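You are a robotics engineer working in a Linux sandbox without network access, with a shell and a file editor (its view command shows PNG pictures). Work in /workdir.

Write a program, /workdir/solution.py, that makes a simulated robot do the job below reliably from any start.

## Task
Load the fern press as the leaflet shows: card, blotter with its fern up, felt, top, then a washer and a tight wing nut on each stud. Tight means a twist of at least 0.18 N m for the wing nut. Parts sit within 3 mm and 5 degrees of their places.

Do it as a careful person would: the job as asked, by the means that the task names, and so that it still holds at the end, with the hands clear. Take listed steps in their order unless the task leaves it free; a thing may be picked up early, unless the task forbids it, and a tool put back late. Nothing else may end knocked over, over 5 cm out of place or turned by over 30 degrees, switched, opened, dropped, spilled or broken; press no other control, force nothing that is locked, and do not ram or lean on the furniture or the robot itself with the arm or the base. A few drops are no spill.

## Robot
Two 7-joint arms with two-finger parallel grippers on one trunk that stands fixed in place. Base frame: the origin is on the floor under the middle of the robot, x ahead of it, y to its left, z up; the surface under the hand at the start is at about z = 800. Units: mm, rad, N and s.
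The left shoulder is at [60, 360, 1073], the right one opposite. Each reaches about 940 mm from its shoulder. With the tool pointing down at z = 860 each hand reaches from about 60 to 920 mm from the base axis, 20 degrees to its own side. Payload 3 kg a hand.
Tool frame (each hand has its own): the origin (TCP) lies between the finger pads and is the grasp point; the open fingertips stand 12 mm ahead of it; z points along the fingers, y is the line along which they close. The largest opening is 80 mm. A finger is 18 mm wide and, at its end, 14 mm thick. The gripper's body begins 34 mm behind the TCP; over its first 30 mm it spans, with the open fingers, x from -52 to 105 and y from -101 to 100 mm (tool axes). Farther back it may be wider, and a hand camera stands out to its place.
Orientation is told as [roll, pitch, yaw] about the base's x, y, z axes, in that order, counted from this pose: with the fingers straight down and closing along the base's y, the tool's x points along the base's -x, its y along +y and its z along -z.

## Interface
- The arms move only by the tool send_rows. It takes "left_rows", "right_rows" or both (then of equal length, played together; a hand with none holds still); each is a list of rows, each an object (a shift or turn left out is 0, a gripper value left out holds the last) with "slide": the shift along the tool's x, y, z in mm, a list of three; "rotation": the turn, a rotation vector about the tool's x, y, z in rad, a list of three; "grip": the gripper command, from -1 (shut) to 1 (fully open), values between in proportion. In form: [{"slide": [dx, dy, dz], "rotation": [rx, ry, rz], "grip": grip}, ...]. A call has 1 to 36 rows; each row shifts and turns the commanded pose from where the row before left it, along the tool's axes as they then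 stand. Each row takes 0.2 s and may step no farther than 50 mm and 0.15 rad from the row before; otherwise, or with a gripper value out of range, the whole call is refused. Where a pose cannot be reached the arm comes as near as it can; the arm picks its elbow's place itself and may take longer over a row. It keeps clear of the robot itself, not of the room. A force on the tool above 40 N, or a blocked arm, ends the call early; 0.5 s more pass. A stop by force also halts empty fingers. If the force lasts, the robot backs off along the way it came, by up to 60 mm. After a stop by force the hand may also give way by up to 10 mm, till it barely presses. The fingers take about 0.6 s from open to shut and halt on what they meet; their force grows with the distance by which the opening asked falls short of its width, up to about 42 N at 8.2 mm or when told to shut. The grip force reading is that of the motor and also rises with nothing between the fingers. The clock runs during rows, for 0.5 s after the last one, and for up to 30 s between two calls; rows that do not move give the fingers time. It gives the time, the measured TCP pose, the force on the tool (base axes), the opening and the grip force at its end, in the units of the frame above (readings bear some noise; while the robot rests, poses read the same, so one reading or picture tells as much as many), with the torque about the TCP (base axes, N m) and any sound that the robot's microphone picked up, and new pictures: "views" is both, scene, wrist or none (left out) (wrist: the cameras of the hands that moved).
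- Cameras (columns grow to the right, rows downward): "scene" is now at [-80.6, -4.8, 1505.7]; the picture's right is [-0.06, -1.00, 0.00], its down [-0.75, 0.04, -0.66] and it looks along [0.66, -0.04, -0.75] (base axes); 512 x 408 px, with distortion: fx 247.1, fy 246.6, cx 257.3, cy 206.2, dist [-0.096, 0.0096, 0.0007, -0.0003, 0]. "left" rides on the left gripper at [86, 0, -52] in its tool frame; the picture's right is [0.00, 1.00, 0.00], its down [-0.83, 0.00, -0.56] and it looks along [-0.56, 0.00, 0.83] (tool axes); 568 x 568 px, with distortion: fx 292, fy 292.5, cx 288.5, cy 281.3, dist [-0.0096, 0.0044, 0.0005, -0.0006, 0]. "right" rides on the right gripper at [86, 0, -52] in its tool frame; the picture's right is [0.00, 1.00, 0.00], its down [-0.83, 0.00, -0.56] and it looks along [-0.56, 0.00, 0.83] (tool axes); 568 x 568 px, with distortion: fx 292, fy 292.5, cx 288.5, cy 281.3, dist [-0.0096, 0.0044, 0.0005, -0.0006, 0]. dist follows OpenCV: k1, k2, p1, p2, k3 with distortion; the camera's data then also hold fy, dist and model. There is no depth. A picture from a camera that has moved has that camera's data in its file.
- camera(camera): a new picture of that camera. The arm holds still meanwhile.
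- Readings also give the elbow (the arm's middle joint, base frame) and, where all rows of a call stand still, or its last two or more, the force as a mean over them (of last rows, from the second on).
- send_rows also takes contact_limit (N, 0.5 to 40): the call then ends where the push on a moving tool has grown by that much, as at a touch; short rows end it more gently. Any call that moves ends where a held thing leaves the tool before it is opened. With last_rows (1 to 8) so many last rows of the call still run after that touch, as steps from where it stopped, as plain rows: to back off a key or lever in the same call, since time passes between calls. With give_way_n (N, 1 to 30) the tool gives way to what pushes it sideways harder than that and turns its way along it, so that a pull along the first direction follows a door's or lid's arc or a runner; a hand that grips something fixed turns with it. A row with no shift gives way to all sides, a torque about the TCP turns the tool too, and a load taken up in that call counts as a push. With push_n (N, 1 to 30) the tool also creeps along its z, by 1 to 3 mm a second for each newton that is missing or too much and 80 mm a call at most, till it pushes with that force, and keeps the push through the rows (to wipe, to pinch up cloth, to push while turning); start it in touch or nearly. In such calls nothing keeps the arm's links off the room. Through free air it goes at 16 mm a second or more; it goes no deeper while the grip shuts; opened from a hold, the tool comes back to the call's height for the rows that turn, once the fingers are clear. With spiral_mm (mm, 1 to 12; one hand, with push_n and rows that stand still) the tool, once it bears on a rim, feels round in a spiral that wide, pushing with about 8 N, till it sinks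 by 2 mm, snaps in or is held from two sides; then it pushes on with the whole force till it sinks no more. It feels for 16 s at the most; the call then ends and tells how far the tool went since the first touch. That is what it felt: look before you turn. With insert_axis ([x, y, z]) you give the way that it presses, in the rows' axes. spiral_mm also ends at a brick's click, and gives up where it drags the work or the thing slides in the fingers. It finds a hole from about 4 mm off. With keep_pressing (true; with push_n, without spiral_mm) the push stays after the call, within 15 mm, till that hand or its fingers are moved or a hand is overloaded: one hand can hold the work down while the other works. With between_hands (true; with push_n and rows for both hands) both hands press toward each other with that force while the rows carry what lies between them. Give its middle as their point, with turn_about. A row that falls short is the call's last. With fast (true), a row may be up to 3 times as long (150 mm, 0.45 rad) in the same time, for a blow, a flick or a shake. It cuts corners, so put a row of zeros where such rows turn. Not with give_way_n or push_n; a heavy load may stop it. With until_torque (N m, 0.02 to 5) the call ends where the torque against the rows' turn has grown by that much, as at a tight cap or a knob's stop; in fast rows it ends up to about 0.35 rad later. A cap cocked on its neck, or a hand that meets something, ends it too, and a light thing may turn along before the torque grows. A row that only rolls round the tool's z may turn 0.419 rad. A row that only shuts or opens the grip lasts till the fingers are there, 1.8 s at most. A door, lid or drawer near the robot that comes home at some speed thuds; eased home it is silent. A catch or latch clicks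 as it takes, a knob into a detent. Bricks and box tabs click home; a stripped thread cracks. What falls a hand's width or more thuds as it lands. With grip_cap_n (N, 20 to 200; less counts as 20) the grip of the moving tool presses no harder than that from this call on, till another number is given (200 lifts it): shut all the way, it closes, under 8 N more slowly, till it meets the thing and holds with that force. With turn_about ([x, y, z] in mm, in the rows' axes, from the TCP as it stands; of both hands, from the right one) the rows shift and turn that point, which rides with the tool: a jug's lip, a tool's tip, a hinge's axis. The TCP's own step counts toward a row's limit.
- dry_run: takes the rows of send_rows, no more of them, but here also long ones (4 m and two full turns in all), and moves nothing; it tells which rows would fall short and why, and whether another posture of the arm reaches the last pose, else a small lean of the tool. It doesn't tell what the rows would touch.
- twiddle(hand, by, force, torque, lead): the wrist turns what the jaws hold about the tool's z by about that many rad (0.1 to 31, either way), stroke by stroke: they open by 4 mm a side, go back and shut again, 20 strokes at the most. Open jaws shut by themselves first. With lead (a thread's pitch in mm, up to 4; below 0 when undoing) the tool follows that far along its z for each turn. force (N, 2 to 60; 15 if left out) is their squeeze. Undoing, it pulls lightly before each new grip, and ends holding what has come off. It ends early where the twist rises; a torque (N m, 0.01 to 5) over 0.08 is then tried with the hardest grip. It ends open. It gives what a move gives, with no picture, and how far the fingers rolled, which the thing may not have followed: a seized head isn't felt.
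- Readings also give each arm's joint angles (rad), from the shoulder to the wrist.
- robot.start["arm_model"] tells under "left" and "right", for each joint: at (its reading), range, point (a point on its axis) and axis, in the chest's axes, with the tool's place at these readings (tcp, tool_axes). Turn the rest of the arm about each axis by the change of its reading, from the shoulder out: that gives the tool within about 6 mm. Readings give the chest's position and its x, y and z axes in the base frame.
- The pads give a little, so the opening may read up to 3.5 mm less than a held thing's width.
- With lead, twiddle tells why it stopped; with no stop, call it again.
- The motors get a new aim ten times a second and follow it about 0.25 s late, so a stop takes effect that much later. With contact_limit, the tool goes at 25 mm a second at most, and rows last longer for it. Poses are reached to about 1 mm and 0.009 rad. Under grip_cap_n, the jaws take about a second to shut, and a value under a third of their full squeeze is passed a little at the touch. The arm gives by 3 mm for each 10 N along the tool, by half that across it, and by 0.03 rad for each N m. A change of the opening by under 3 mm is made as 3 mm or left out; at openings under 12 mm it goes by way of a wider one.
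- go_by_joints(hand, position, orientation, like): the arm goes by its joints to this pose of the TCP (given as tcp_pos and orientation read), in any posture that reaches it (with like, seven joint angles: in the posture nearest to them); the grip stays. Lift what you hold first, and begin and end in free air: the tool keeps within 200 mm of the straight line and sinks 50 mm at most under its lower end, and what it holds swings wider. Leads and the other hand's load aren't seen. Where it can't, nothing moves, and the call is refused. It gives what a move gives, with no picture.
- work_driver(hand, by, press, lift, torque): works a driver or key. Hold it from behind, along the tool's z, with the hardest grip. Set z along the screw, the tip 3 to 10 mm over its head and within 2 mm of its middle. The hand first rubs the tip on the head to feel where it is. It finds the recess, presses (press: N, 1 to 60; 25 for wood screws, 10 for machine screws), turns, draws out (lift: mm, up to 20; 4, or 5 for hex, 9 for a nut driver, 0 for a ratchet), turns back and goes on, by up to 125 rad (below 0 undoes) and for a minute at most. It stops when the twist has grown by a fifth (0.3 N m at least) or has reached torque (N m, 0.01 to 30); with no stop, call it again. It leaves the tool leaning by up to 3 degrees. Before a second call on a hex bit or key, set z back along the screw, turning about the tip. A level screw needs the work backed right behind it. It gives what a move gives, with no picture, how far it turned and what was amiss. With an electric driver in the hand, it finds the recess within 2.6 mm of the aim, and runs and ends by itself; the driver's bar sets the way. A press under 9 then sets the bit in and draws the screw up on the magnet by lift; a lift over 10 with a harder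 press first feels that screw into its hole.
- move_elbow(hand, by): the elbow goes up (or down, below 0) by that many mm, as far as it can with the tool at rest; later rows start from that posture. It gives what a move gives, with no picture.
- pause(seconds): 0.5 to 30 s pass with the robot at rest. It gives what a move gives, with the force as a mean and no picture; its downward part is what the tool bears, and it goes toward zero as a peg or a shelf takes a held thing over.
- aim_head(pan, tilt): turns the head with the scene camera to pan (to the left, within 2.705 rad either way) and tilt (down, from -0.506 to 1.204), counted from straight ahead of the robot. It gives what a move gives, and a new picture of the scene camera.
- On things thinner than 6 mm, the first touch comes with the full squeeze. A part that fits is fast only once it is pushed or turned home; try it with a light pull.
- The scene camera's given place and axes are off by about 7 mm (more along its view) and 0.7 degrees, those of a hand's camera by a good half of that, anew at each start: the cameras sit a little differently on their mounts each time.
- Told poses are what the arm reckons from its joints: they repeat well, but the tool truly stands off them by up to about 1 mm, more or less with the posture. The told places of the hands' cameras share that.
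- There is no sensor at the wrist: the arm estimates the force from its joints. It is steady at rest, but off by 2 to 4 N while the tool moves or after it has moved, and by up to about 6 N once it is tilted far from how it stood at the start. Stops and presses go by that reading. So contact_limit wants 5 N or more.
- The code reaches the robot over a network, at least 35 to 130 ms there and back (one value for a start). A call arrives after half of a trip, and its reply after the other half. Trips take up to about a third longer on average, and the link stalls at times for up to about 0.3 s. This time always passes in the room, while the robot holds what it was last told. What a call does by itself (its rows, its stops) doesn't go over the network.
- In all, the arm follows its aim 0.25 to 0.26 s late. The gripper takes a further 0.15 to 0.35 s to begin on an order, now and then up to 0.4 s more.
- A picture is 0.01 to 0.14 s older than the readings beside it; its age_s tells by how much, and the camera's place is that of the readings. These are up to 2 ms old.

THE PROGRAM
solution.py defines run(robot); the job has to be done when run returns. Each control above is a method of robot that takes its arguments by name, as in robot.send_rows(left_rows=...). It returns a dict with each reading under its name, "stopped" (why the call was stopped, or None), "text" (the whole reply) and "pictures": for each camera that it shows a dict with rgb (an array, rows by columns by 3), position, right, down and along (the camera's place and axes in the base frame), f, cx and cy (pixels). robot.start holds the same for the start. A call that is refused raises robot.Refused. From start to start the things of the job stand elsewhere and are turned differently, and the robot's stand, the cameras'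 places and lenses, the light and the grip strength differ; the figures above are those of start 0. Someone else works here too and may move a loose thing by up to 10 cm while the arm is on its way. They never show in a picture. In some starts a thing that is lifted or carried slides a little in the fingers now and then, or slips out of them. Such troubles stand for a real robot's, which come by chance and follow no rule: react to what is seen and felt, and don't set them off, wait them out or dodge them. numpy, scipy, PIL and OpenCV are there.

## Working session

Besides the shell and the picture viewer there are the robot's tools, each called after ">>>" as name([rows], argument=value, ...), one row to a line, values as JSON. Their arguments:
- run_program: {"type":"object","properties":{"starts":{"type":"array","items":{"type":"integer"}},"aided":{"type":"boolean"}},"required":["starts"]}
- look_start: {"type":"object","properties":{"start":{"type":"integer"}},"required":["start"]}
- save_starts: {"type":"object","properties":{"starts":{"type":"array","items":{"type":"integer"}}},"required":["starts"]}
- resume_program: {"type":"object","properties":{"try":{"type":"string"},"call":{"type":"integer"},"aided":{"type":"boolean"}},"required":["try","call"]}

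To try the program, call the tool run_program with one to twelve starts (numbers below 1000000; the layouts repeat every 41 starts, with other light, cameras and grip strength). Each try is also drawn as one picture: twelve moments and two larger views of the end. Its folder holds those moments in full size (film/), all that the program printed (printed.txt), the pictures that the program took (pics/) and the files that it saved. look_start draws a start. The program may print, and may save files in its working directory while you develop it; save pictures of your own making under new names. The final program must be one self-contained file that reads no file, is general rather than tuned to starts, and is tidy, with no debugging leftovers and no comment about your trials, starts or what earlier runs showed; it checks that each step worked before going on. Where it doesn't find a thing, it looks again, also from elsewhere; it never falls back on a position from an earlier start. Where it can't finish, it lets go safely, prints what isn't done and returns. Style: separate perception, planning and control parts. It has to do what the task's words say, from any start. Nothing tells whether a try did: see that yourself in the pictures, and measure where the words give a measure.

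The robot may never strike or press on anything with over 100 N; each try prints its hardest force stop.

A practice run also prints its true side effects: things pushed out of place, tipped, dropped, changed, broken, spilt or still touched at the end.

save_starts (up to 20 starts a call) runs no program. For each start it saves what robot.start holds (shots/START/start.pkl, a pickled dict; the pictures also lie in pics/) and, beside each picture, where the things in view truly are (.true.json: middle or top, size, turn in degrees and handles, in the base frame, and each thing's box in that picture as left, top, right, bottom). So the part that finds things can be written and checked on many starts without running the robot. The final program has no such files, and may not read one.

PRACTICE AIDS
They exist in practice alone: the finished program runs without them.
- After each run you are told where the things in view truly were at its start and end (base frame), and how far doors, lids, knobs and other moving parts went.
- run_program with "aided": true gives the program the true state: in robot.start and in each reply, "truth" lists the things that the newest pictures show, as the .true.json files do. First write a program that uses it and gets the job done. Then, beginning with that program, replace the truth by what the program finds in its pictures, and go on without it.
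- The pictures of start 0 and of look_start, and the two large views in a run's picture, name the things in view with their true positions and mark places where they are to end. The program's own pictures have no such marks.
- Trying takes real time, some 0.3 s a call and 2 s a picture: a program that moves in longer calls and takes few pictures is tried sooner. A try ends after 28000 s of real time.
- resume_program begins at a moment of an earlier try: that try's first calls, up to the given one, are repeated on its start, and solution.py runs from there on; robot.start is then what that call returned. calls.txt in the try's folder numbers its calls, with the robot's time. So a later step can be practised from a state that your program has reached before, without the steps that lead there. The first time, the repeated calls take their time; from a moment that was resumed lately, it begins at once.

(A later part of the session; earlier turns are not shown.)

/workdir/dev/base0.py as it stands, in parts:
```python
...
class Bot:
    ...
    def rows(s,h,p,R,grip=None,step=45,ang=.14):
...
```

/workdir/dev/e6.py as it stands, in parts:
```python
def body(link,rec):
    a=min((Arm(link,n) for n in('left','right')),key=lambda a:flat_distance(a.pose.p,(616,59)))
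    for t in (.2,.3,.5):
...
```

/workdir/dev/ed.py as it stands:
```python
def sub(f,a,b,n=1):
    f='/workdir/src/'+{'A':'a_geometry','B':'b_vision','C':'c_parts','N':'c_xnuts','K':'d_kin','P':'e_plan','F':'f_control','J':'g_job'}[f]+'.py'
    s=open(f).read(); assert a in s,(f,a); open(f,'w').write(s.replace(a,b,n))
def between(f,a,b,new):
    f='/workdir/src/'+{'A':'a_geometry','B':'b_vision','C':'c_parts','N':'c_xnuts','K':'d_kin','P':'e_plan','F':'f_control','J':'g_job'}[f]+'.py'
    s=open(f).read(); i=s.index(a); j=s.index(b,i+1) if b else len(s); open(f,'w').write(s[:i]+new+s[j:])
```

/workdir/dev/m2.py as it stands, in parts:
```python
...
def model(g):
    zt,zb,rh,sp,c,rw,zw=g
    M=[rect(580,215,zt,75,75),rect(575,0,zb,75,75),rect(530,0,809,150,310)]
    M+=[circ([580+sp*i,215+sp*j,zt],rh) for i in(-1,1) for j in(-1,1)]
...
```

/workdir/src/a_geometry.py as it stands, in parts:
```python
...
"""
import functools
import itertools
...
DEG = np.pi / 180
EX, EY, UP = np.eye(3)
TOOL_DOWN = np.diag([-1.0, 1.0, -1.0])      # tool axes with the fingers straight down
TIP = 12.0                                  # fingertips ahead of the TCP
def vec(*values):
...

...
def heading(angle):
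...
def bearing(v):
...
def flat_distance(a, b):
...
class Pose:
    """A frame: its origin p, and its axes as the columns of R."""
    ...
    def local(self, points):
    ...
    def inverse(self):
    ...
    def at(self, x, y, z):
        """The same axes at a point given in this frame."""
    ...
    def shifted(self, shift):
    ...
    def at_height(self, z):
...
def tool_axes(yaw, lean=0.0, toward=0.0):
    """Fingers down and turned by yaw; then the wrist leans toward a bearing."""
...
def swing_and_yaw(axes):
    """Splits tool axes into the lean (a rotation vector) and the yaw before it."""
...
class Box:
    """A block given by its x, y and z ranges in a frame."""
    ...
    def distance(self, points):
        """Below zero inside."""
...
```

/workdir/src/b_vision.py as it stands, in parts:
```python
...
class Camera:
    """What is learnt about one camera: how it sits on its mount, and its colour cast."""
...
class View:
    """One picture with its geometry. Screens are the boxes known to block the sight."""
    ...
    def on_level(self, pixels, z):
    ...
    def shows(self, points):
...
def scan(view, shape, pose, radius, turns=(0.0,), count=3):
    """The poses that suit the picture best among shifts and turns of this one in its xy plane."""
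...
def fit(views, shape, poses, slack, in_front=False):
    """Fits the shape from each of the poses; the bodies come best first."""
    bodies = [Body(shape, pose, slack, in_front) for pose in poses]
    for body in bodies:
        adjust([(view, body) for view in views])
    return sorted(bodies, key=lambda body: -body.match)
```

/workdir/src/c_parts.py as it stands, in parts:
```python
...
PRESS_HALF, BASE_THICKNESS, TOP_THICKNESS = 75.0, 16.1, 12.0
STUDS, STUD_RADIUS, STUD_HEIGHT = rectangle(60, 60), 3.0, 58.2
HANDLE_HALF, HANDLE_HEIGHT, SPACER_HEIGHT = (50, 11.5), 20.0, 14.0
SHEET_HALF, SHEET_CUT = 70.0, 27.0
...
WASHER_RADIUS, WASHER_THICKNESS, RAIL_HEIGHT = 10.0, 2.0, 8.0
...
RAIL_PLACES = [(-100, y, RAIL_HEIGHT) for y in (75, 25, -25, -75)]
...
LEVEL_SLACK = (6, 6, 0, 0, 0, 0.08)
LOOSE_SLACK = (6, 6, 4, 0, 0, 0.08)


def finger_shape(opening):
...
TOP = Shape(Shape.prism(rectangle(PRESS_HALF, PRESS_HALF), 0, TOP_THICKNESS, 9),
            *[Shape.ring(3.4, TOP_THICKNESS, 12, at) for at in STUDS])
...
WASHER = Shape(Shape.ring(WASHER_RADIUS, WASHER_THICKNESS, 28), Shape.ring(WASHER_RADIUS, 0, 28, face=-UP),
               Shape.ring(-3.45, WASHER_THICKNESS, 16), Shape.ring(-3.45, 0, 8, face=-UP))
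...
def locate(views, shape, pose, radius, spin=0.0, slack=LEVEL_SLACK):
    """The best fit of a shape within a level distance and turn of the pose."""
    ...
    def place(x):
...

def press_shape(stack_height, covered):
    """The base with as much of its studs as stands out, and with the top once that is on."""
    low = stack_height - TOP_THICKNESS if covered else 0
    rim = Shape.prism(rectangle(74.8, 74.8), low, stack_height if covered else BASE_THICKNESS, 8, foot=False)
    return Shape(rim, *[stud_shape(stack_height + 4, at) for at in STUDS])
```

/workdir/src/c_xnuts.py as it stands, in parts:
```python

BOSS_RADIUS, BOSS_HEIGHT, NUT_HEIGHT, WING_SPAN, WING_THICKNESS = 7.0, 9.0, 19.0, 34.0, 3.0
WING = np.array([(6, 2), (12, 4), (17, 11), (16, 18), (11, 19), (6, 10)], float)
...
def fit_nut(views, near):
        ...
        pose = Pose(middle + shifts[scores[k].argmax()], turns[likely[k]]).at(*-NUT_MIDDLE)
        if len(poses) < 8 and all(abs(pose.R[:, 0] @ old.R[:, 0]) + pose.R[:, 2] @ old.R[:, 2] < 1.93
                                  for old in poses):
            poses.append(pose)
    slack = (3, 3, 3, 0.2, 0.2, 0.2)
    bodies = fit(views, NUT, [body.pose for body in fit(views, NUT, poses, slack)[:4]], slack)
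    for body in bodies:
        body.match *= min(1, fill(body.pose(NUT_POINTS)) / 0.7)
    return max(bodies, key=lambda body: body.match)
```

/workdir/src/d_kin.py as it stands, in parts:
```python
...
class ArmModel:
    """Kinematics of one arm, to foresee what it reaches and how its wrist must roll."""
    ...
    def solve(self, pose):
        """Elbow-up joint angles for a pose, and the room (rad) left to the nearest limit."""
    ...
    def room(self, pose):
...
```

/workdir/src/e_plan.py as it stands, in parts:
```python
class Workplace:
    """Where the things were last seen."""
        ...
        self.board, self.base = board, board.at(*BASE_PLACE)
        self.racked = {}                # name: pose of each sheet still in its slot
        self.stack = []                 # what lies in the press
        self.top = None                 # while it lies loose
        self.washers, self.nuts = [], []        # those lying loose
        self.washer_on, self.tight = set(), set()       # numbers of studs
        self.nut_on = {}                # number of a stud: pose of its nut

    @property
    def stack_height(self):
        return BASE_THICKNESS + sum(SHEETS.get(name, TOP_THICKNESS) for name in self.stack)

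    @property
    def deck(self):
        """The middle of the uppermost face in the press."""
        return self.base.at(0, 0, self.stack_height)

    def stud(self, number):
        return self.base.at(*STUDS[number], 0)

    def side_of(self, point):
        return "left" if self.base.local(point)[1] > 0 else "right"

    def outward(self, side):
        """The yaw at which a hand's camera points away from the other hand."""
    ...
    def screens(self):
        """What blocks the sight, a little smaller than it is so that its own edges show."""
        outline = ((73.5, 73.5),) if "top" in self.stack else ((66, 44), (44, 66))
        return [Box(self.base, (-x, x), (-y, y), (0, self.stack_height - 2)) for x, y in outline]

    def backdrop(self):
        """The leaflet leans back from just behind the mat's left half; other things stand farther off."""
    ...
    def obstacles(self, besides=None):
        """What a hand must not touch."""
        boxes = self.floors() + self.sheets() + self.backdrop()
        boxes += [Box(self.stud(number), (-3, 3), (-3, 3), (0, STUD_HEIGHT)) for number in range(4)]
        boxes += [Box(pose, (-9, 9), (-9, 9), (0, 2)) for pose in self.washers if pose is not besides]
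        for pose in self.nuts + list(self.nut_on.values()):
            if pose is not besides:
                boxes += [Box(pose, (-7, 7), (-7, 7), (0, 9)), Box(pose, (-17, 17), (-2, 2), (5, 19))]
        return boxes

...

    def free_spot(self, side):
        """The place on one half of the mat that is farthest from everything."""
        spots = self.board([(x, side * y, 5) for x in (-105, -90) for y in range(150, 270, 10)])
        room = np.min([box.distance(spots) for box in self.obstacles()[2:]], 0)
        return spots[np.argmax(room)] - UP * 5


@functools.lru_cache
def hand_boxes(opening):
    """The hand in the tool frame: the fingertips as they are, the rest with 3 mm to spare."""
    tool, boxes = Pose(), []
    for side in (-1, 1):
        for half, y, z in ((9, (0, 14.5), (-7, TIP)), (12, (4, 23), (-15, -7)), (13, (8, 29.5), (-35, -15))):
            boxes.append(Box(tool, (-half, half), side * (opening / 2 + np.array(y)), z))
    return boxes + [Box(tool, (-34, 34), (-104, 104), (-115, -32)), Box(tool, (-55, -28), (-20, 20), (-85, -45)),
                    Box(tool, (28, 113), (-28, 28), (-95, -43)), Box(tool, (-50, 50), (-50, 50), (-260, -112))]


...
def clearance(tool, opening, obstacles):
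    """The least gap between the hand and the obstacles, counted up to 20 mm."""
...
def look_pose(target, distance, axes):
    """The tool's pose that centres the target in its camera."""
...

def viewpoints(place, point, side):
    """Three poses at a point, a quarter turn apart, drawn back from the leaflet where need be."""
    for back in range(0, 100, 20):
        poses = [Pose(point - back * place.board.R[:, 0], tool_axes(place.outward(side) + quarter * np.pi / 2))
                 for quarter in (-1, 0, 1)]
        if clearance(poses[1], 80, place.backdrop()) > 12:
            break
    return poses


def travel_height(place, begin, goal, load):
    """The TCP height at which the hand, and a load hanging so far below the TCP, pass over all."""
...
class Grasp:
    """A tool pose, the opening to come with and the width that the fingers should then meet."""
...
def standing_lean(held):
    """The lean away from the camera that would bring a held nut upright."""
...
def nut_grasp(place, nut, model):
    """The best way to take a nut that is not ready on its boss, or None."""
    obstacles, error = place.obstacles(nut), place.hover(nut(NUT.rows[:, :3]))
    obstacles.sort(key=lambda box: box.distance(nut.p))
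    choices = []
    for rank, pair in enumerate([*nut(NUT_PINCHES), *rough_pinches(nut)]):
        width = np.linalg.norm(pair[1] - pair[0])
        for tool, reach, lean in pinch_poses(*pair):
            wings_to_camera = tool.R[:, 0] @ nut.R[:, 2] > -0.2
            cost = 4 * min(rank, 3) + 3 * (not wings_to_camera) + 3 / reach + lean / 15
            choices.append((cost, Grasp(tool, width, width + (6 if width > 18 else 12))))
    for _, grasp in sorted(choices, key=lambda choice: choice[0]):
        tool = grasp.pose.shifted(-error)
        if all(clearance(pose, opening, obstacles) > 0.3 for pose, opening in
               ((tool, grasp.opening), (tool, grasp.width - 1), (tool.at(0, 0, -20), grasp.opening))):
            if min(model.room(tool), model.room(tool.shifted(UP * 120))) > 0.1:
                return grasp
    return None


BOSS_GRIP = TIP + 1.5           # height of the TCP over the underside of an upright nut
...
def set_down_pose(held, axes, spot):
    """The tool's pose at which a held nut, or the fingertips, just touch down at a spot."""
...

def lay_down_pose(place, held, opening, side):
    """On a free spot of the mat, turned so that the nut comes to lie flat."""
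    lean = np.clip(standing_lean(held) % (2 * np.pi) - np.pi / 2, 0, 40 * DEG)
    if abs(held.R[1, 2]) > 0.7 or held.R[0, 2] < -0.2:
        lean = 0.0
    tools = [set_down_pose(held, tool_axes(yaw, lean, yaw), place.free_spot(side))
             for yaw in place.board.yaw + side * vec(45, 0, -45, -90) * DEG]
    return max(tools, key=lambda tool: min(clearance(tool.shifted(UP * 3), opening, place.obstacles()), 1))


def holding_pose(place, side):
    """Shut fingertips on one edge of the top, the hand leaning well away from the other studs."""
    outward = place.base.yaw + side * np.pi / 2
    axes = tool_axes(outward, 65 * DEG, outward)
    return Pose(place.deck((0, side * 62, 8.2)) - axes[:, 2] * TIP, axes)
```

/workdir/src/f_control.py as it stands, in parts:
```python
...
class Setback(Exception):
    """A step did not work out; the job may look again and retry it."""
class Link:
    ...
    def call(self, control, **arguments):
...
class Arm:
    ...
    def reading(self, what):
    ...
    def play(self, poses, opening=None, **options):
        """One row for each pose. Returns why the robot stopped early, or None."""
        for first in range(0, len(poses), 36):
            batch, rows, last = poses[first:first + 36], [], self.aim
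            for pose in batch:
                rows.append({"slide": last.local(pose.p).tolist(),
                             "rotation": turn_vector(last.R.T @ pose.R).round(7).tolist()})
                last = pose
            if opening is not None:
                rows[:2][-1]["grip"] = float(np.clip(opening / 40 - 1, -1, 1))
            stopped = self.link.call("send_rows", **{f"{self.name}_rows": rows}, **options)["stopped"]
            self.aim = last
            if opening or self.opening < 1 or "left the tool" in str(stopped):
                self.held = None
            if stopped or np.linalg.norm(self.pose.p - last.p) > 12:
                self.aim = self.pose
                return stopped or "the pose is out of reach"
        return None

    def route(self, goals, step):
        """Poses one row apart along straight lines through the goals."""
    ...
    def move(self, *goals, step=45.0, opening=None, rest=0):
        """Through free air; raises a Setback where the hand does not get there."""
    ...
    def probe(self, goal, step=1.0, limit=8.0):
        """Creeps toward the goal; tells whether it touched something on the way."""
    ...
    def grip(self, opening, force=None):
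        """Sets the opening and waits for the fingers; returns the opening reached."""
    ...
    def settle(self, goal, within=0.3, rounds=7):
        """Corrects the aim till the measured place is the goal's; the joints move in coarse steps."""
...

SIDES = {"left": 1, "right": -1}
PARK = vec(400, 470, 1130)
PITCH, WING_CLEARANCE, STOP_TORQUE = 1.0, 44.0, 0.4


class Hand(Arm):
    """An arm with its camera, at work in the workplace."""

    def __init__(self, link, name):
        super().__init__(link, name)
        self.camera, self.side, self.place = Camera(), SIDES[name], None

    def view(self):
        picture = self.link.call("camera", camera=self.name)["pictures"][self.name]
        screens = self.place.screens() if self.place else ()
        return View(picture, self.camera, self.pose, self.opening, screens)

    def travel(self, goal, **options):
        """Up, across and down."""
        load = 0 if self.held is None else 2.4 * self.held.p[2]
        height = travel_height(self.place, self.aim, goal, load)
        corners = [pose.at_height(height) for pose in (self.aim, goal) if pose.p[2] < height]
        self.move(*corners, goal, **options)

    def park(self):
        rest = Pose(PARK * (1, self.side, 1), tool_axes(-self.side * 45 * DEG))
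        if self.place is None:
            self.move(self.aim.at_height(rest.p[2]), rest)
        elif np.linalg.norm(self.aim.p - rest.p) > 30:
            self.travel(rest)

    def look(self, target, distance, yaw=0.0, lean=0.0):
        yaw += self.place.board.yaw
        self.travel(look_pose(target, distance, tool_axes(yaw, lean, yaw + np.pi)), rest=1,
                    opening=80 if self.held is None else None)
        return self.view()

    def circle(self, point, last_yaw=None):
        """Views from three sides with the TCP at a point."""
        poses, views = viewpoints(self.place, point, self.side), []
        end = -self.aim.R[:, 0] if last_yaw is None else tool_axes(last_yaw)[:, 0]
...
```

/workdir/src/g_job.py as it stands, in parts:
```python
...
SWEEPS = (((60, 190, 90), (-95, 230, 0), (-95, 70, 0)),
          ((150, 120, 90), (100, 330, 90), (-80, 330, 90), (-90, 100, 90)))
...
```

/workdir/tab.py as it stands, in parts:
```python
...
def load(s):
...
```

```bash
cd /workdir; python3 tab.py 39 16 40 0 41 82 7 48 | cut -c1-260; cat > /tmp/a.py <<'E'
import sys; sys.path.insert(0,'/workdir/dev'); from off import *
import tab
for s in range(41):
    T=tab.load(s); c=[t for t in T if t['name']=='fern blotter'][0]['centre']; B=Pose((c[0]-5,c[1]+215,809.3))
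    st=pickle.load(open(f'/workdir/shots/{s}/start.pkl','rb')); M={h:ArmModel(st,h) for h in SIDES}
    p=Workplace(B); p.stack=['card','blotter','felt','top']; o=[]
    spots=[('n',vec(*t['centre'])) for t in T if t['name']=='wing nut' and t['tilt'] in (0,90) and t['centre'][2]>815]+[('w',B(a)) for a in RAIL_PLACES]+[('f',p.free_spot(k)) for k in (1,-1)]
    for k,q in spots:
        h=p.side_of(q); r=[M[h].room(v) for v in viewpoints(p,vec(*q[:2],906),SIDES[h])]
        if min(r)<0.15: o.append(f'{k}{q[:2].astype(int)}{min(r):.2f}')
    for h in SIDES:
        for x,y,yaw in SWEEPS[0]+SWEEPS[1]:
            r=M[h].room(look_pose(B((x,y*SIDES[h],0)),260,tool_axes(-SIDES[h]*yaw*DEG)))
            if r<0.1: o.append(f's{x},{y*SIDES[h]}:{r:.2f}')
    if o: print(s,B.p[:2],*o)
m=M['left']
for z in (825,906,1000,1130): print(z,[(x,round(m.room(Pose((x,360,z),tool_axes(-1))),2)) for x in (250,280,310,340,800,840)])
E
python3 /tmp/a.py
```

```text
--- 39 [630.0, -100.0, 814.0] -90.0 N [42, 101, 816] -172 90|N [-6, 97, 816] -172 90|N [-137, -165, 816] 159 90|N [-58, -164, 816] -158 90|L [310, 192] -89|
--- 16 [530.0, 50.0, 814.0] -90.0 N [-144, -9, 816] -87 90|N [53, 104, 816] -140 90|N [-158, -322, 807] 48 90|N [-38, -160, 816] 107 90|L [311, 195] -92|
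--- 40 [480.0, 0.0, 814.0] -90.0 N [-100, 260, 818] -120 0|N [-134, -41, 816] 94 90|N [-85, -177, 816] -63 90|N [-55, -257, 816] 58 90|L [303, 202] -94|
--- 0 [530.0, 0.0, 814.0] -90.0 N [-159, 114, 807] 5 88|N [-32, -213, 816] -114 90|L [310, 204] -89|
--- 41 [530.0, 0.0, 814.0] -90.0 N [-159, 114, 807] 5 88|N [-100, 170, 818] -100 0|N [-32, -212, 816] -114 90|L [310, 205] -89|
--- 82 [530.0, 0.0, 814.0] -90.0 N [-159, 114, 807] 5 88|N [-100, 170, 818] -100 0|N [149, -240, 816] 56 90|N [-32, -212, 816] -114 90|L [310, 205] -89|
--- 7 [530.0, -50.0, 814.0] -90.0 N [-62, 130, 816] -82 90|N [-74, -138, 816] -46 90|L [332, 197] -91|
--- 48 [530.0, -50.0, 814.0] -90.0 N [-100, 260, 818] -120 0|N [-62, 130, 816] -81 90|N [-73, -137, 816] -46 90|L [332, 198] -91|
2 [ 430. -100.] n[330 160]0.12 n[ 392 -287]0.13 w[ 330 -175]0.09 f[ 325 -360]-0.10 s-80,330:0.07 s-95,-230:-0.14 s-95,-70:0.04 s-90,-100:0.07
3 [430.   0.] n[330 260]-0.03 n[ 294 -163]0.03 n[ 369 -216]0.13 f[325 210]0.02 f[ 325 -260]-0.04 s-95,230:-0.05 s-80,330:0.05 s-95,-230:-0.05 s-80,-330:0.05
5 [480.   0.] f[ 375 -260]0.10 s-95,230:0.06 s-95,-230:0.06
6 [480.   0.] n[380 260]0.12 n[ 356 -218]0.10 f[ 375 -260]0.10 s-95,230:0.06 s-95,-230:0.06
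8 [430. -50.] n[ 303 -192]-0.00 f[325 160]0.11 f[ 325 -310]-0.08 s-95,230:0.02 s-80,330:0.05 s-95,-230:-0.11 s-80,-330:0.08
18 [ 480. -150.] n[ 351 -355]-0.02 f[ 375 -410]0.07 s-95,-230:-0.02 s-95,-70:0.08
22 [480. -50.] f[ 375 -310]0.07 s-95,-230:0.01
28 [ 480. -100.] n[ 341 -256]0.01 n[ 391 -284]0.13 f[ 375 -360]0.05 s-95,-230:-0.01
30 [ 480. -100.] n[ 391 -329]0.11 f[ 375 -360]0.05 s-95,-230:-0.01
32 [430. -50.] n[330 210]0.04 n[ 304 -248]-0.08 f[325 160]0.11 f[ 325 -310]-0.08 s-95,230:0.02 s-80,330:0.05 s-95,-230:-0.11 s-80,-330:0.08
33 [480. -50.] f[ 375 -310]0.07 s-95,-230:0.01
35 [480. -50.] n[ 335 -309]-0.05 f[ 375 -310]0.07 s-95,-230:0.01
37 [ 430. -150.] n[ 301 -298]-0.14 n[ 400 -336]0.13 w[ 330 -175]0.09 w[ 330 -225]0.01 f[ 325 -410]-0.08 s-95,-230:-0.14 s-95,-70:-0.04 s-90,-100:0.03
38 [ 430. -100.] n[330 160]0.12 n[ 373 -220]0.14 n[ 304 -263]-0.10 w[ 330 -175]0.09 f[ 325 -360]-0.10 s-80,330:0.07 s-95,-230:-0.14 s-95,-70:0.04 s-90,-100:0.07
40 [480.   0.] n[380 260]0.12 f[ 375 -260]0.10 s-95,230:0.06 s-95,-230:0.06
825 [(250, np.float64(-0.33)), (280, np.float64(-0.23)), (310, np.float64(-0.14)), (340, np.float64(-0.05)), (800, np.float64(0.74)), (840, np.float64(0.41))]
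906 [(250, np.float64(-0.33)), (280, np.float64(-0.23)), (310, np.float64(-0.14)), (340, np.float64(-0.05)), (800, np.float64(0.74)), (840, np.float64(0.41))]
1000 [(250, np.float64(-0.14)), (280, np.float64(-0.07)), (310, np.float64(-0.01)), (340, np.float64(0.07)), (800, np.float64(0.65)), (840, np.float64(0.28))]
1130 [(250, np.float64(0.22)), (280, np.float64(0.25)), (310, np.float64(0.3)), (340, np.float64(0.35)), (800, np.float64(0.3)), (840, -1.0)]
```

```bash
cd /workdir; cat > /tmp/a.py <<'E'
import sys; sys.path.insert(0,'/workdir/dev'); from off import *
import tab
names={}
for s in range(43):
    st=pickle.load(open(f'/workdir/shots/{s}/start.pkl','rb'))
    if s%7==0: print(s,ArmModel(st,'left').shoulder,ArmModel(st,'right').shoulder,st['chest position'])
    for t in tab.load(s):
        if 'size' in t: names.setdefault(t['name'],[]).append(t['centre'][2]+t['size'][2]/2)
print({k:max(v) for k,v in names.items()})
out([cv2.imread(f'/workdir/shots/{s}/pics/000_scene.png') for s in (2,11,18,25,33,37)],3)
E
python3 /tmp/a.py
```

```text
0 [  59.8  359.9 1073. ] [  59.8 -360.1 1073. ] [-0.2, -0.1, 1073.0]
7 [  60.1  359.8 1073. ] [  60.1 -360.2 1073. ] [0.1, -0.2, 1073.0]
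14 [  59.96  360.22 1073.  ] [  60.24 -359.78 1073.  ] [0.1, 0.2, 1073.0]
21 [  59.76  360.22 1073.  ] [  60.04 -359.78 1073.  ] [-0.1, 0.2, 1073.0]
28 [  60.   360.1 1072.9] [  60.  -359.9 1072.9] [0.0, 0.1, 1072.9]
35 [  59.9  360.  1072.9] [  59.9 -360.  1072.9] [-0.1, -0.0, 1072.9]
42 [  59.96  360.02 1072.9 ] [  60.24 -359.98 1072.9 ] [0.1, -0.0, 1072.9]
{'brown backing card': 881.0, 'fern blotter': 881.0, 'blue felt pad': 882.0, 'press top': 855.0, 'washer': 819.0, 'wing nut': 827.5, 'fern press leaflet': 1065.5, 'press base': 867.0, 'fern press board': 828.5, 'paint dish': 822.0, 'dish of linseed oil': 822.0, 'blunt pencil': 806.5, 'rinsing jar': 900.0}
```

View /workdir/pics/a.png

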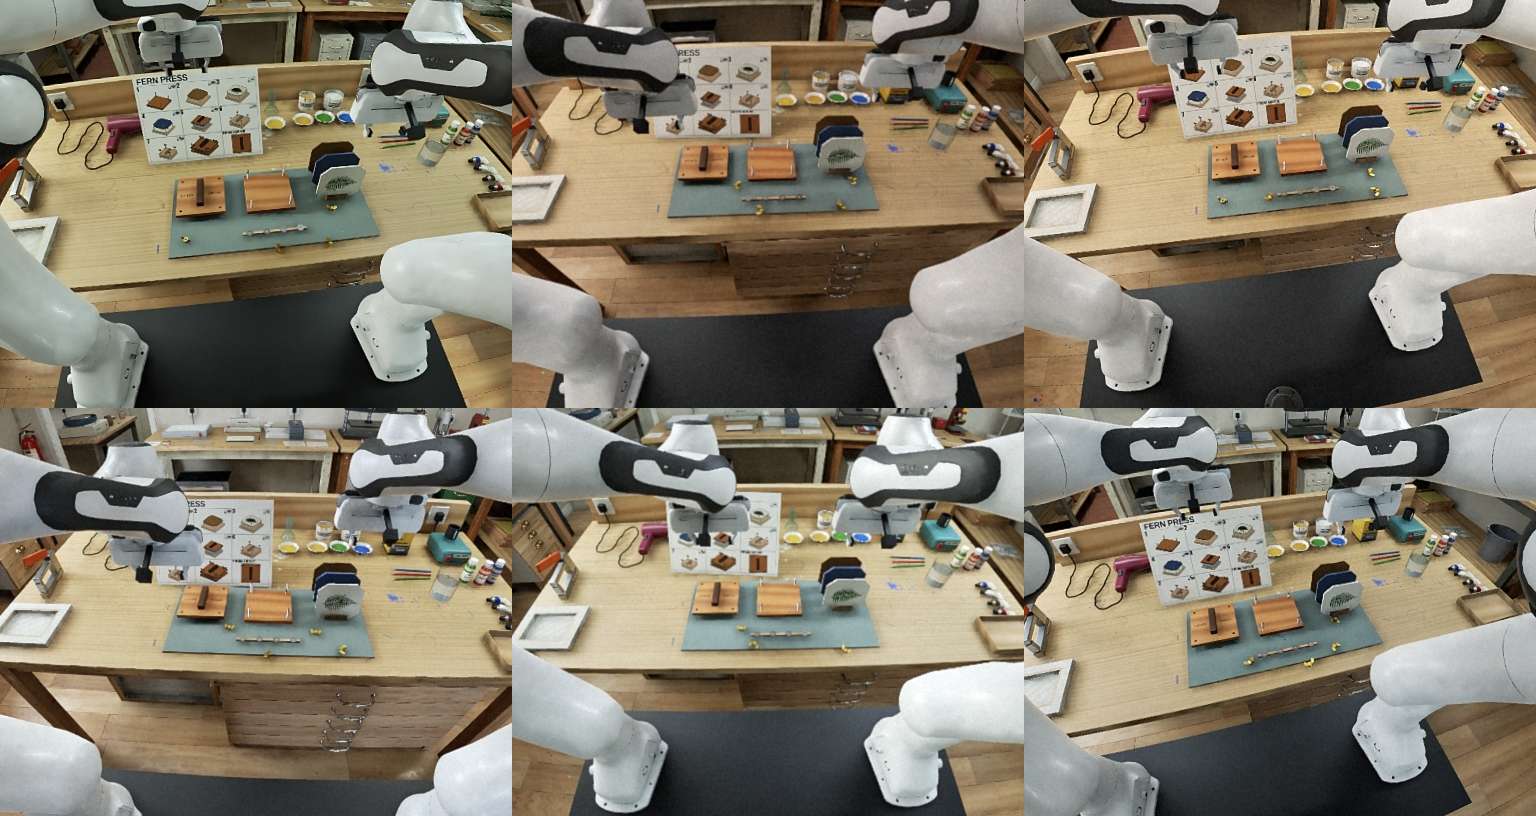

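```bash
cd /workdir; cp -r src /tmp/src_026; mkdir -p bak; cp -r src bak/src_026; cd dev; cat > /tmp/e.py <<'E'
import sys; sys.path.insert(0,'/workdir/dev')
from ed import *
sub('A','import functools','import contextlib\nimport functools')
# ---- perception
sub('C','''def press_shape(''','''def find_strayed_top(view, last, floor):
    """The top, once it was moved or has fallen: it lies level at some height, or leans on something."""
    level = Pose.level(last.at_height(floor).p, last.yaw)
    poses = [level.shifted(UP * lift) for lift in (7, 30, STUD_HEIGHT)]
    poses += [level.shifted(UP * 25).turned(heading(k * np.pi / 4) * 18 * DEG) for k in range(8)]
    return best(locate([view], TOP, pose, 110, 40 * DEG, FREE_SLACK) for pose in poses)


def washer_spots(view, area):
    """Places over an area (a flat box) where something like a washer shows."""
    middle = Pose(view.on_level(view.centre, area.pose.p[2])[0] + UP * 2)
    bodies = fit([view], WASHER, scan(view, WASHER, middle, 200, count=12), (3, 3, 3, 0.1, 0.1, 0))
    return [body.pose.p for body in bodies if body.match > 0.6 and area.distance(body.pose.p) < 12]


def find_held(view, shape, held, slides):
    """A small part between the fingers; it may have slid along them or tipped about their line."""
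    rest = view.tool @ held
    poses = [rest.at(0, 0, -slid).turned(rest.R[:, 1] * tip) for slid in slides for tip in (0, -0.5, 0.5)]
    bodies = fit([view], shape, poses, (1.5, 0.5, 0.5, 0.01, 0.1, 0.1), True)
    return max(bodies, key=lambda body: body.match + 0.12 * (body.expected is poses[0]))


def press_shape(''')
sub('C','LOOSE_SLACK = (6, 6, 4, 0, 0, 0.08)\n','LOOSE_SLACK = (6, 6, 4, 0, 0, 0.08)\nFREE_SLACK = (8, 8, 8, 0.15, 0.15, 0.1)\n')
sub('B','''    return sorted(bodies, key=lambda body: -body.match)''','''    return sorted(bodies, key=lambda body: -body.match)


def best(bodies):
    return max(bodies, key=lambda body: body.match)''')
sub('N','    return max(bodies, key=lambda body: body.match)','    return best(bodies)')
sub('N','BOSS_RADIUS, BOSS_HEIGHT, NUT_HEIGHT, WING_SPAN, WING_THICKNESS = 7.0, 9.0, 19.0, 34.0, 3.0','BOSS_RADIUS, BOSS_HEIGHT, WING_THICKNESS, PITCH = 7.0, 9.0, 3.0, 1.0')
# ---- planning
sub('P','''    def side_of(self, point):''','''    def stud_under(self, point):
        """The number of the stud that a part at this point is on, or None."""
        return next((number for number in STUD_NUMBERS if flat_distance(point, self.stud(number).p) < 4), None)

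    def side_of(self, point):''')
sub('C','HANDLE_HALF, HANDLE_HEIGHT','STUD_NUMBERS = frozenset(range(len(STUDS)))\nHANDLE_HALF, HANDLE_HEIGHT')
sub('P','for number in range(4)]','for number in STUD_NUMBERS]')
sub('P','''        return [Box(self.base, (-x, x), (-y, y), (0, self.stack_height - 2)) for x, y in outline]''',
'''        return self.backdrop() + [Box(self.base, (-x, x), (-y, y), (0, self.stack_height - 2)) for x, y in outline]''')
between('P','    def free_spot(','@functools','''    def open_space(self, points):
        """How far points are from everything but the table and the mat."""
        return np.min([box.distance(points) for box in self.obstacles()[2:]], 0)

    def free_spots(self):
        """Places on the front of the mat, those with the most room first."""
        spots = self.board([(x, side * y, 5) for x in (-105, -85) for y in range(150, 270, 15) for side in (-1, 1)])
        return spots[np.argsort(-self.open_space(spots))] - UP * 5


''')
sub('P','''def viewpoints(''','''def viewpoint(place, model, target, distance, yaw, lean):
    """Looks at the target from that side, or from the nearest side that the arm reaches."""
    yaws = place.board.yaw + yaw + vec(0, 45, -45, 90, -90, 135, -135, 180) * DEG
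    poses = [look_pose(target, distance, tool_axes(yaw, lean, yaw + np.pi)) for yaw in yaws]
    return max(poses, key=lambda pose: min(model.room(pose), clearance(pose, 80, place.backdrop()) / 50, 0.12))


def viewpoints(''')
sub('P','model.room(tool.shifted(UP * 120))) > 0.1:','model.room(tool.shifted(UP * 120))) > 0.07:')
between('P','def lay_down_pose(','def holding_pose','''def lay_down_pose(place, held, opening, model, side):
    """On a free spot of the mat, turned so that the nut comes to lie flat; or None."""
    lean = np.clip(standing_lean(held) % (2 * np.pi) - np.pi / 2, 0, 40 * DEG)
    if abs(held.R[1, 2]) > 0.7 or held.R[0, 2] < -0.2:
        lean = 0.0
    for spot, yaw in itertools.product(place.free_spots(), place.board.yaw + side * vec(45, 0, -45, -90) * DEG):
        tool = set_down_pose(held, tool_axes(yaw, lean, yaw), spot)
        if model.room(tool) > 0.15 and clearance(tool.shifted(UP * 3), opening, place.obstacles()) > 1:
            return tool
    return None


def drag_stroke(place, part, shape, model):
    """Where shut fingertips bear on a part that can't be taken, and the shift into the open; or None."""
    points = part(shape.rows[:, :3])
    crown = vec(*points.mean(0)[:2], points[:, 2].max())
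    shifts = np.array([35 * heading(k * np.pi / 8) for k in range(16)])
    on_table = place.board.local(crown + shifts)[:, 0] > -185
    shift = shifts[np.argmax(place.open_space(crown + shifts * 1.5) * on_table)]
    for lean, yaw in itertools.product(vec(0, 20, 35) * DEG, bearing(shift) + np.arange(8) * np.pi / 4):
        axes = tool_axes(yaw, lean, bearing(shift))
        tool = Pose(crown + UP * (2 + 9 * np.sin(lean)) - axes[:, 2] * TIP, axes)
        if clearance(tool, 0, place.obstacles(part)) > 1 and model.room(tool) > 0.1:
            return tool, shift
    return None


''')
s=open('/workdir/src/e_plan.py').read()
s+='''

def spinning_poses(nut, yaw, turns):
    """Shut fingertips go clockwise round the stud, from between the wings on, and push one along."""
    axes, eighth = tool_axes(yaw), np.pi / 4
    first = yaw + eighth * (np.floor((nut.yaw - yaw) / eighth) + 2.5)
    poses = []
    for angle in np.arange(0, 2 * np.pi * turns, eighth):
        away = heading(first - angle)
        corner = axes @ (np.sign(away @ axes) * (9, 14.5, 0))
        poses.append(Pose(nut.p + corner + 8 * away + UP * (TIP + 11.5 - PITCH * angle / (2 * np.pi)), axes))
    return poses


TOP_IN_HAND = Pose((0, 0, TIP + 1.5 + TOP_THICKNESS), TOOL_DOWN)


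def handle_grasp(top):
    return Grasp(top @ TOP_IN_HAND.inverse(), 2 * HANDLE_HALF[1], 45)
'''
open('/workdir/src/e_plan.py','w').write(s)
# ---- control
sub('F','''in the tool frame

''','''in the tool frame
        self.parted = None              # where its last load was when it left the hand

''')
sub('F','''            if opening or self.opening < 1 or "left the tool" in str(stopped):
                self.held = None
''','''            if self.held and (opening or self.opening < 1 or "left the tool" in str(stopped)):
                self.parted, self.held = self.pose @ self.held, None
''')
between('F','SIDES = {',None,'''SIDES = {"left": 1, "right": -1}
PARK = vec(330, 640, 1130)
WING_CLEARANCE = 44.0           # an opening at which the fingers pass a nut's wings
STOP_TORQUE = 0.4               # the twist asked for, plus what the reading may be off by
HOLDING_FORCE = 14.0


class Hand(Arm):
    """An arm with its camera, at work in the workplace."""

    def __init__(self, link, name):
        super().__init__(link, name)
        self.camera, self.side, self.place = Camera(), SIDES[name], None
        self.source = None              # the grasp by which it took its load

    def view(self):
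        picture = self.link.call("camera", camera=self.name)["pictures"][self.name]
        screens = self.place.screens() if self.place else ()
        return View(picture, self.camera, self.pose, self.opening, screens)

    def travel(self, goal, **options):
        """Up, across and down."""
        load = 2.4 * self.held.p[2] if self.held else 0
        height = travel_height(self.place, self.aim, goal, load)
        corners = [pose.at_height(height) for pose in (self.aim, goal) if pose.p[2] < height]
        self.move(*corners, goal, **options)

    @property
    def skew(self):
        """The twist of the upper arm, which creeps up as the wrist rolls to and fro."""
        return abs(self.reading("joint angles")[2])

    def park(self):
        rest = Pose(PARK * (1, self.side, 1), tool_axes(-self.side * 45 * DEG))
        if self.place is None:
            self.move(self.aim.at_height(rest.p[2]), rest)
        elif np.linalg.norm(self.aim.p - rest.p) > 30:
            self.travel(rest)
        if self.skew > 0.8 and not self.held:
            with contextlib.suppress(Setback):
                self.link.call("go_by_joints", hand=self.name, position=rest.p.tolist(),
                               orientation=[0, 0, -self.side * 45 * DEG], like=self.model.solve(rest)[0].tolist())
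                self.aim = self.pose

    def look(self, target, distance, yaw=0.0, lean=0.0):
        self.travel(viewpoint(self.place, self.model, target, distance, yaw, lean), rest=1,
                    opening=None if self.held else 80)
        return self.view()

    def circle(self, point, last_yaw=None):
        """Views from three sides with the TCP at a point, the newest first."""
        poses, views = viewpoints(self.place, point, self.side), []
        end = -self.aim.R[:, 0] if last_yaw is None else tool_axes(last_yaw)[:, 0]
        for pose in poses[::1 if poses[2].R[:, 0] @ end > 0 else -1]:
            (self.move if views else self.travel)(pose, rest=1, opening=None if self.held else 80)
            views.append(self.view())
        return views[::-1]

    def close_views(self, spot):
        return self.circle(vec(*spot[:2], max(spot[2] + 55, self.place.base.p[2] + 97)))

    def pick(self, grasp, thing, force=200, tolerance=2.0):
        """Comes down along the fingers and shuts them on a thing."""
        above, near = grasp.pose.at(0, 0, -22), grasp.pose.at(0, 0, -3)
        self.grip(grasp.opening)
        self.travel(above)
        if self.probe(near, step=5, limit=10):
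            self.move(above)
            raise Setback("the fingers came down on something")
        self.settle(near if grasp.on_floor else grasp.pose, 0.5, 2)
        if grasp.on_floor:
            self.probe(self.aim.shifted(-UP * 8))
            self.play([self.aim.shifted(-UP * 0.8)])
        held = self.pose.inverse() @ thing
        if self.grip(0, force) < 1 or abs(self.opening + 1.2 - grasp.width) > tolerance:
            self.grip(grasp.opening)
            self.move(above)
            raise Setback("the fingers missed")
        self.held, self.source = held, grasp

    def set_down(self, pose, opening):
        self.travel(pose.shifted(UP * 20))
        if not self.probe(pose.shifted(UP * 3), step=4):
            self.probe(pose.shifted(-UP * 8))
        self.grip(opening)
        self.move(self.aim.shifted(UP * 24), step=12)

    def let_go(self):
        """Puts its load back where it was taken, or opens from a nut that sits on its stud."""
        if self.held:
            self.set_down(self.source.pose, self.source.opening)
        elif 1 < self.opening < 20:
            self.grip(30)

    def touch(self, pose):
        """Sets the shut fingertips on what is at about that pose."""
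        self.grip(0, 200)
        self.travel(pose.shifted(UP * 10))
        if not self.probe(pose.shifted(-UP * 10), step=2):
            raise Setback("the fingertips met nothing")

    def bear_down(self, force):
        """Keeps pressing straight down till the hand is moved again."""
        self.play([self.aim] * 10, push_n=force, insert_axis=(-self.aim.R[2]).tolist(), keep_pressing=True)
        self.aim = self.pose

    def drag(self, pose, shift):
        self.touch(pose)
        low = self.aim.shifted(-UP * 1.5)
        self.play(self.route([low, low.shifted(shift)], 4))
        self.move(self.aim.shifted(UP * 20), step=10)

    def spin(self, nut, turns):
        """Runs a loose nut down its stud with the fingertips."""
        path = spinning_poses(nut, self.place.outward(self.side), turns)
        self.grip(0, 200)
        self.travel(path[0].shifted(UP * 10))
        if self.probe(path[0], step=4, limit=10):
            raise Setback("the fingers came down on the nut")
        self.move(*path[1:], step=13, rest=1)

    def screw_stroke(self, nut, end_yaw, step):
        """Turns a gripped nut clockwise up to a yaw. Returns its new pose and whether it locked."""
        yaw = swing_and_yaw(self.aim.R)[1]
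        angle = (yaw - end_yaw) % (2 * np.pi)
        begin, gap = self.aim.p, max(nut.p[2] - self.place.nut_seat, 0)

        def sunk(turned):
            return -UP * min(PITCH * turned / (2 * np.pi), gap)

        angles = np.linspace(0, angle, int(np.ceil(angle / step)) + 1)[1:]
        stopped = self.play([Pose(begin + sunk(a), tool_axes(yaw - a)) for a in angles], until_torque=STOP_TORQUE)
        turned = (yaw - swing_and_yaw(self.pose.R)[1] + 0.1) % (2 * np.pi) - 0.1
        print(f"stroke {turned/DEG:.0f}/{angle/DEG:.0f} op {self.opening}", self.pose.p - nut.p, self.force, f"T {self.reading('torque')[2]}")  # DEV
        if stopped and "torque" not in stopped:
            raise Setback(stopped)
        slip = min(step, turned) if stopped else 0      # the fingers run on for about a row
        return Pose.level(nut.p + sunk(turned), yaw - turned + slip), bool(stopped)

    def regrip(self, nut, yaw):
        """Opens, rolls back around the nut and shuts on its boss again."""
        if self.opening < WING_CLEARANCE - 3:
            self.grip(WING_CLEARANCE)
        self.settle(Pose(nut.p + UP * BOSS_GRIP, tool_axes(yaw)), 0.7, 2)
        if abs(self.grip(0, 200) + 1.2 - 2 * BOSS_RADIUS) > 2.5:
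            self.grip(WING_CLEARANCE)
            raise Setback("the fingers missed the nut's boss")
''')
sub('P','''    def stud(self, number):''','''    @property
    def nut_seat(self):
        return self.deck.p[2] + WASHER_THICKNESS

    def stud(self, number):''')
E
python3 /tmp/e.py; cd ..; grep -n "stopped" runs/026_start0/out.txt | head -3; python3 - <<'E'
import pickle
L=pickle.load(open('/workdir/runs/026_start0/log.pkl','rb'))
print({str(e['read'].get('stopped')) for e in L})
E
grep -h -o "the torque grew[^']*" runs/01*/out.txt runs/02[01]*/out.txt | sort | uniq -c | head
```

```text
91:563s #406    !! set_down<turn_nut ['stopped in row 31 (left hand): the held thing left the tool; the commanded pose is now the measured one']
92:563s #406 load_nut: stopped in row 31 (left hand): the held thing left the tool; the commanded pose is now the measured one
131:909s #631    !! screw_stroke<tighten ['stopped in row 13 (left hand): the torque grew by the amount asked; the commanded pose is now the measured one']
{'None'}
      2 the torque grew by the amount asked; the commanded pose is now the measured one
```

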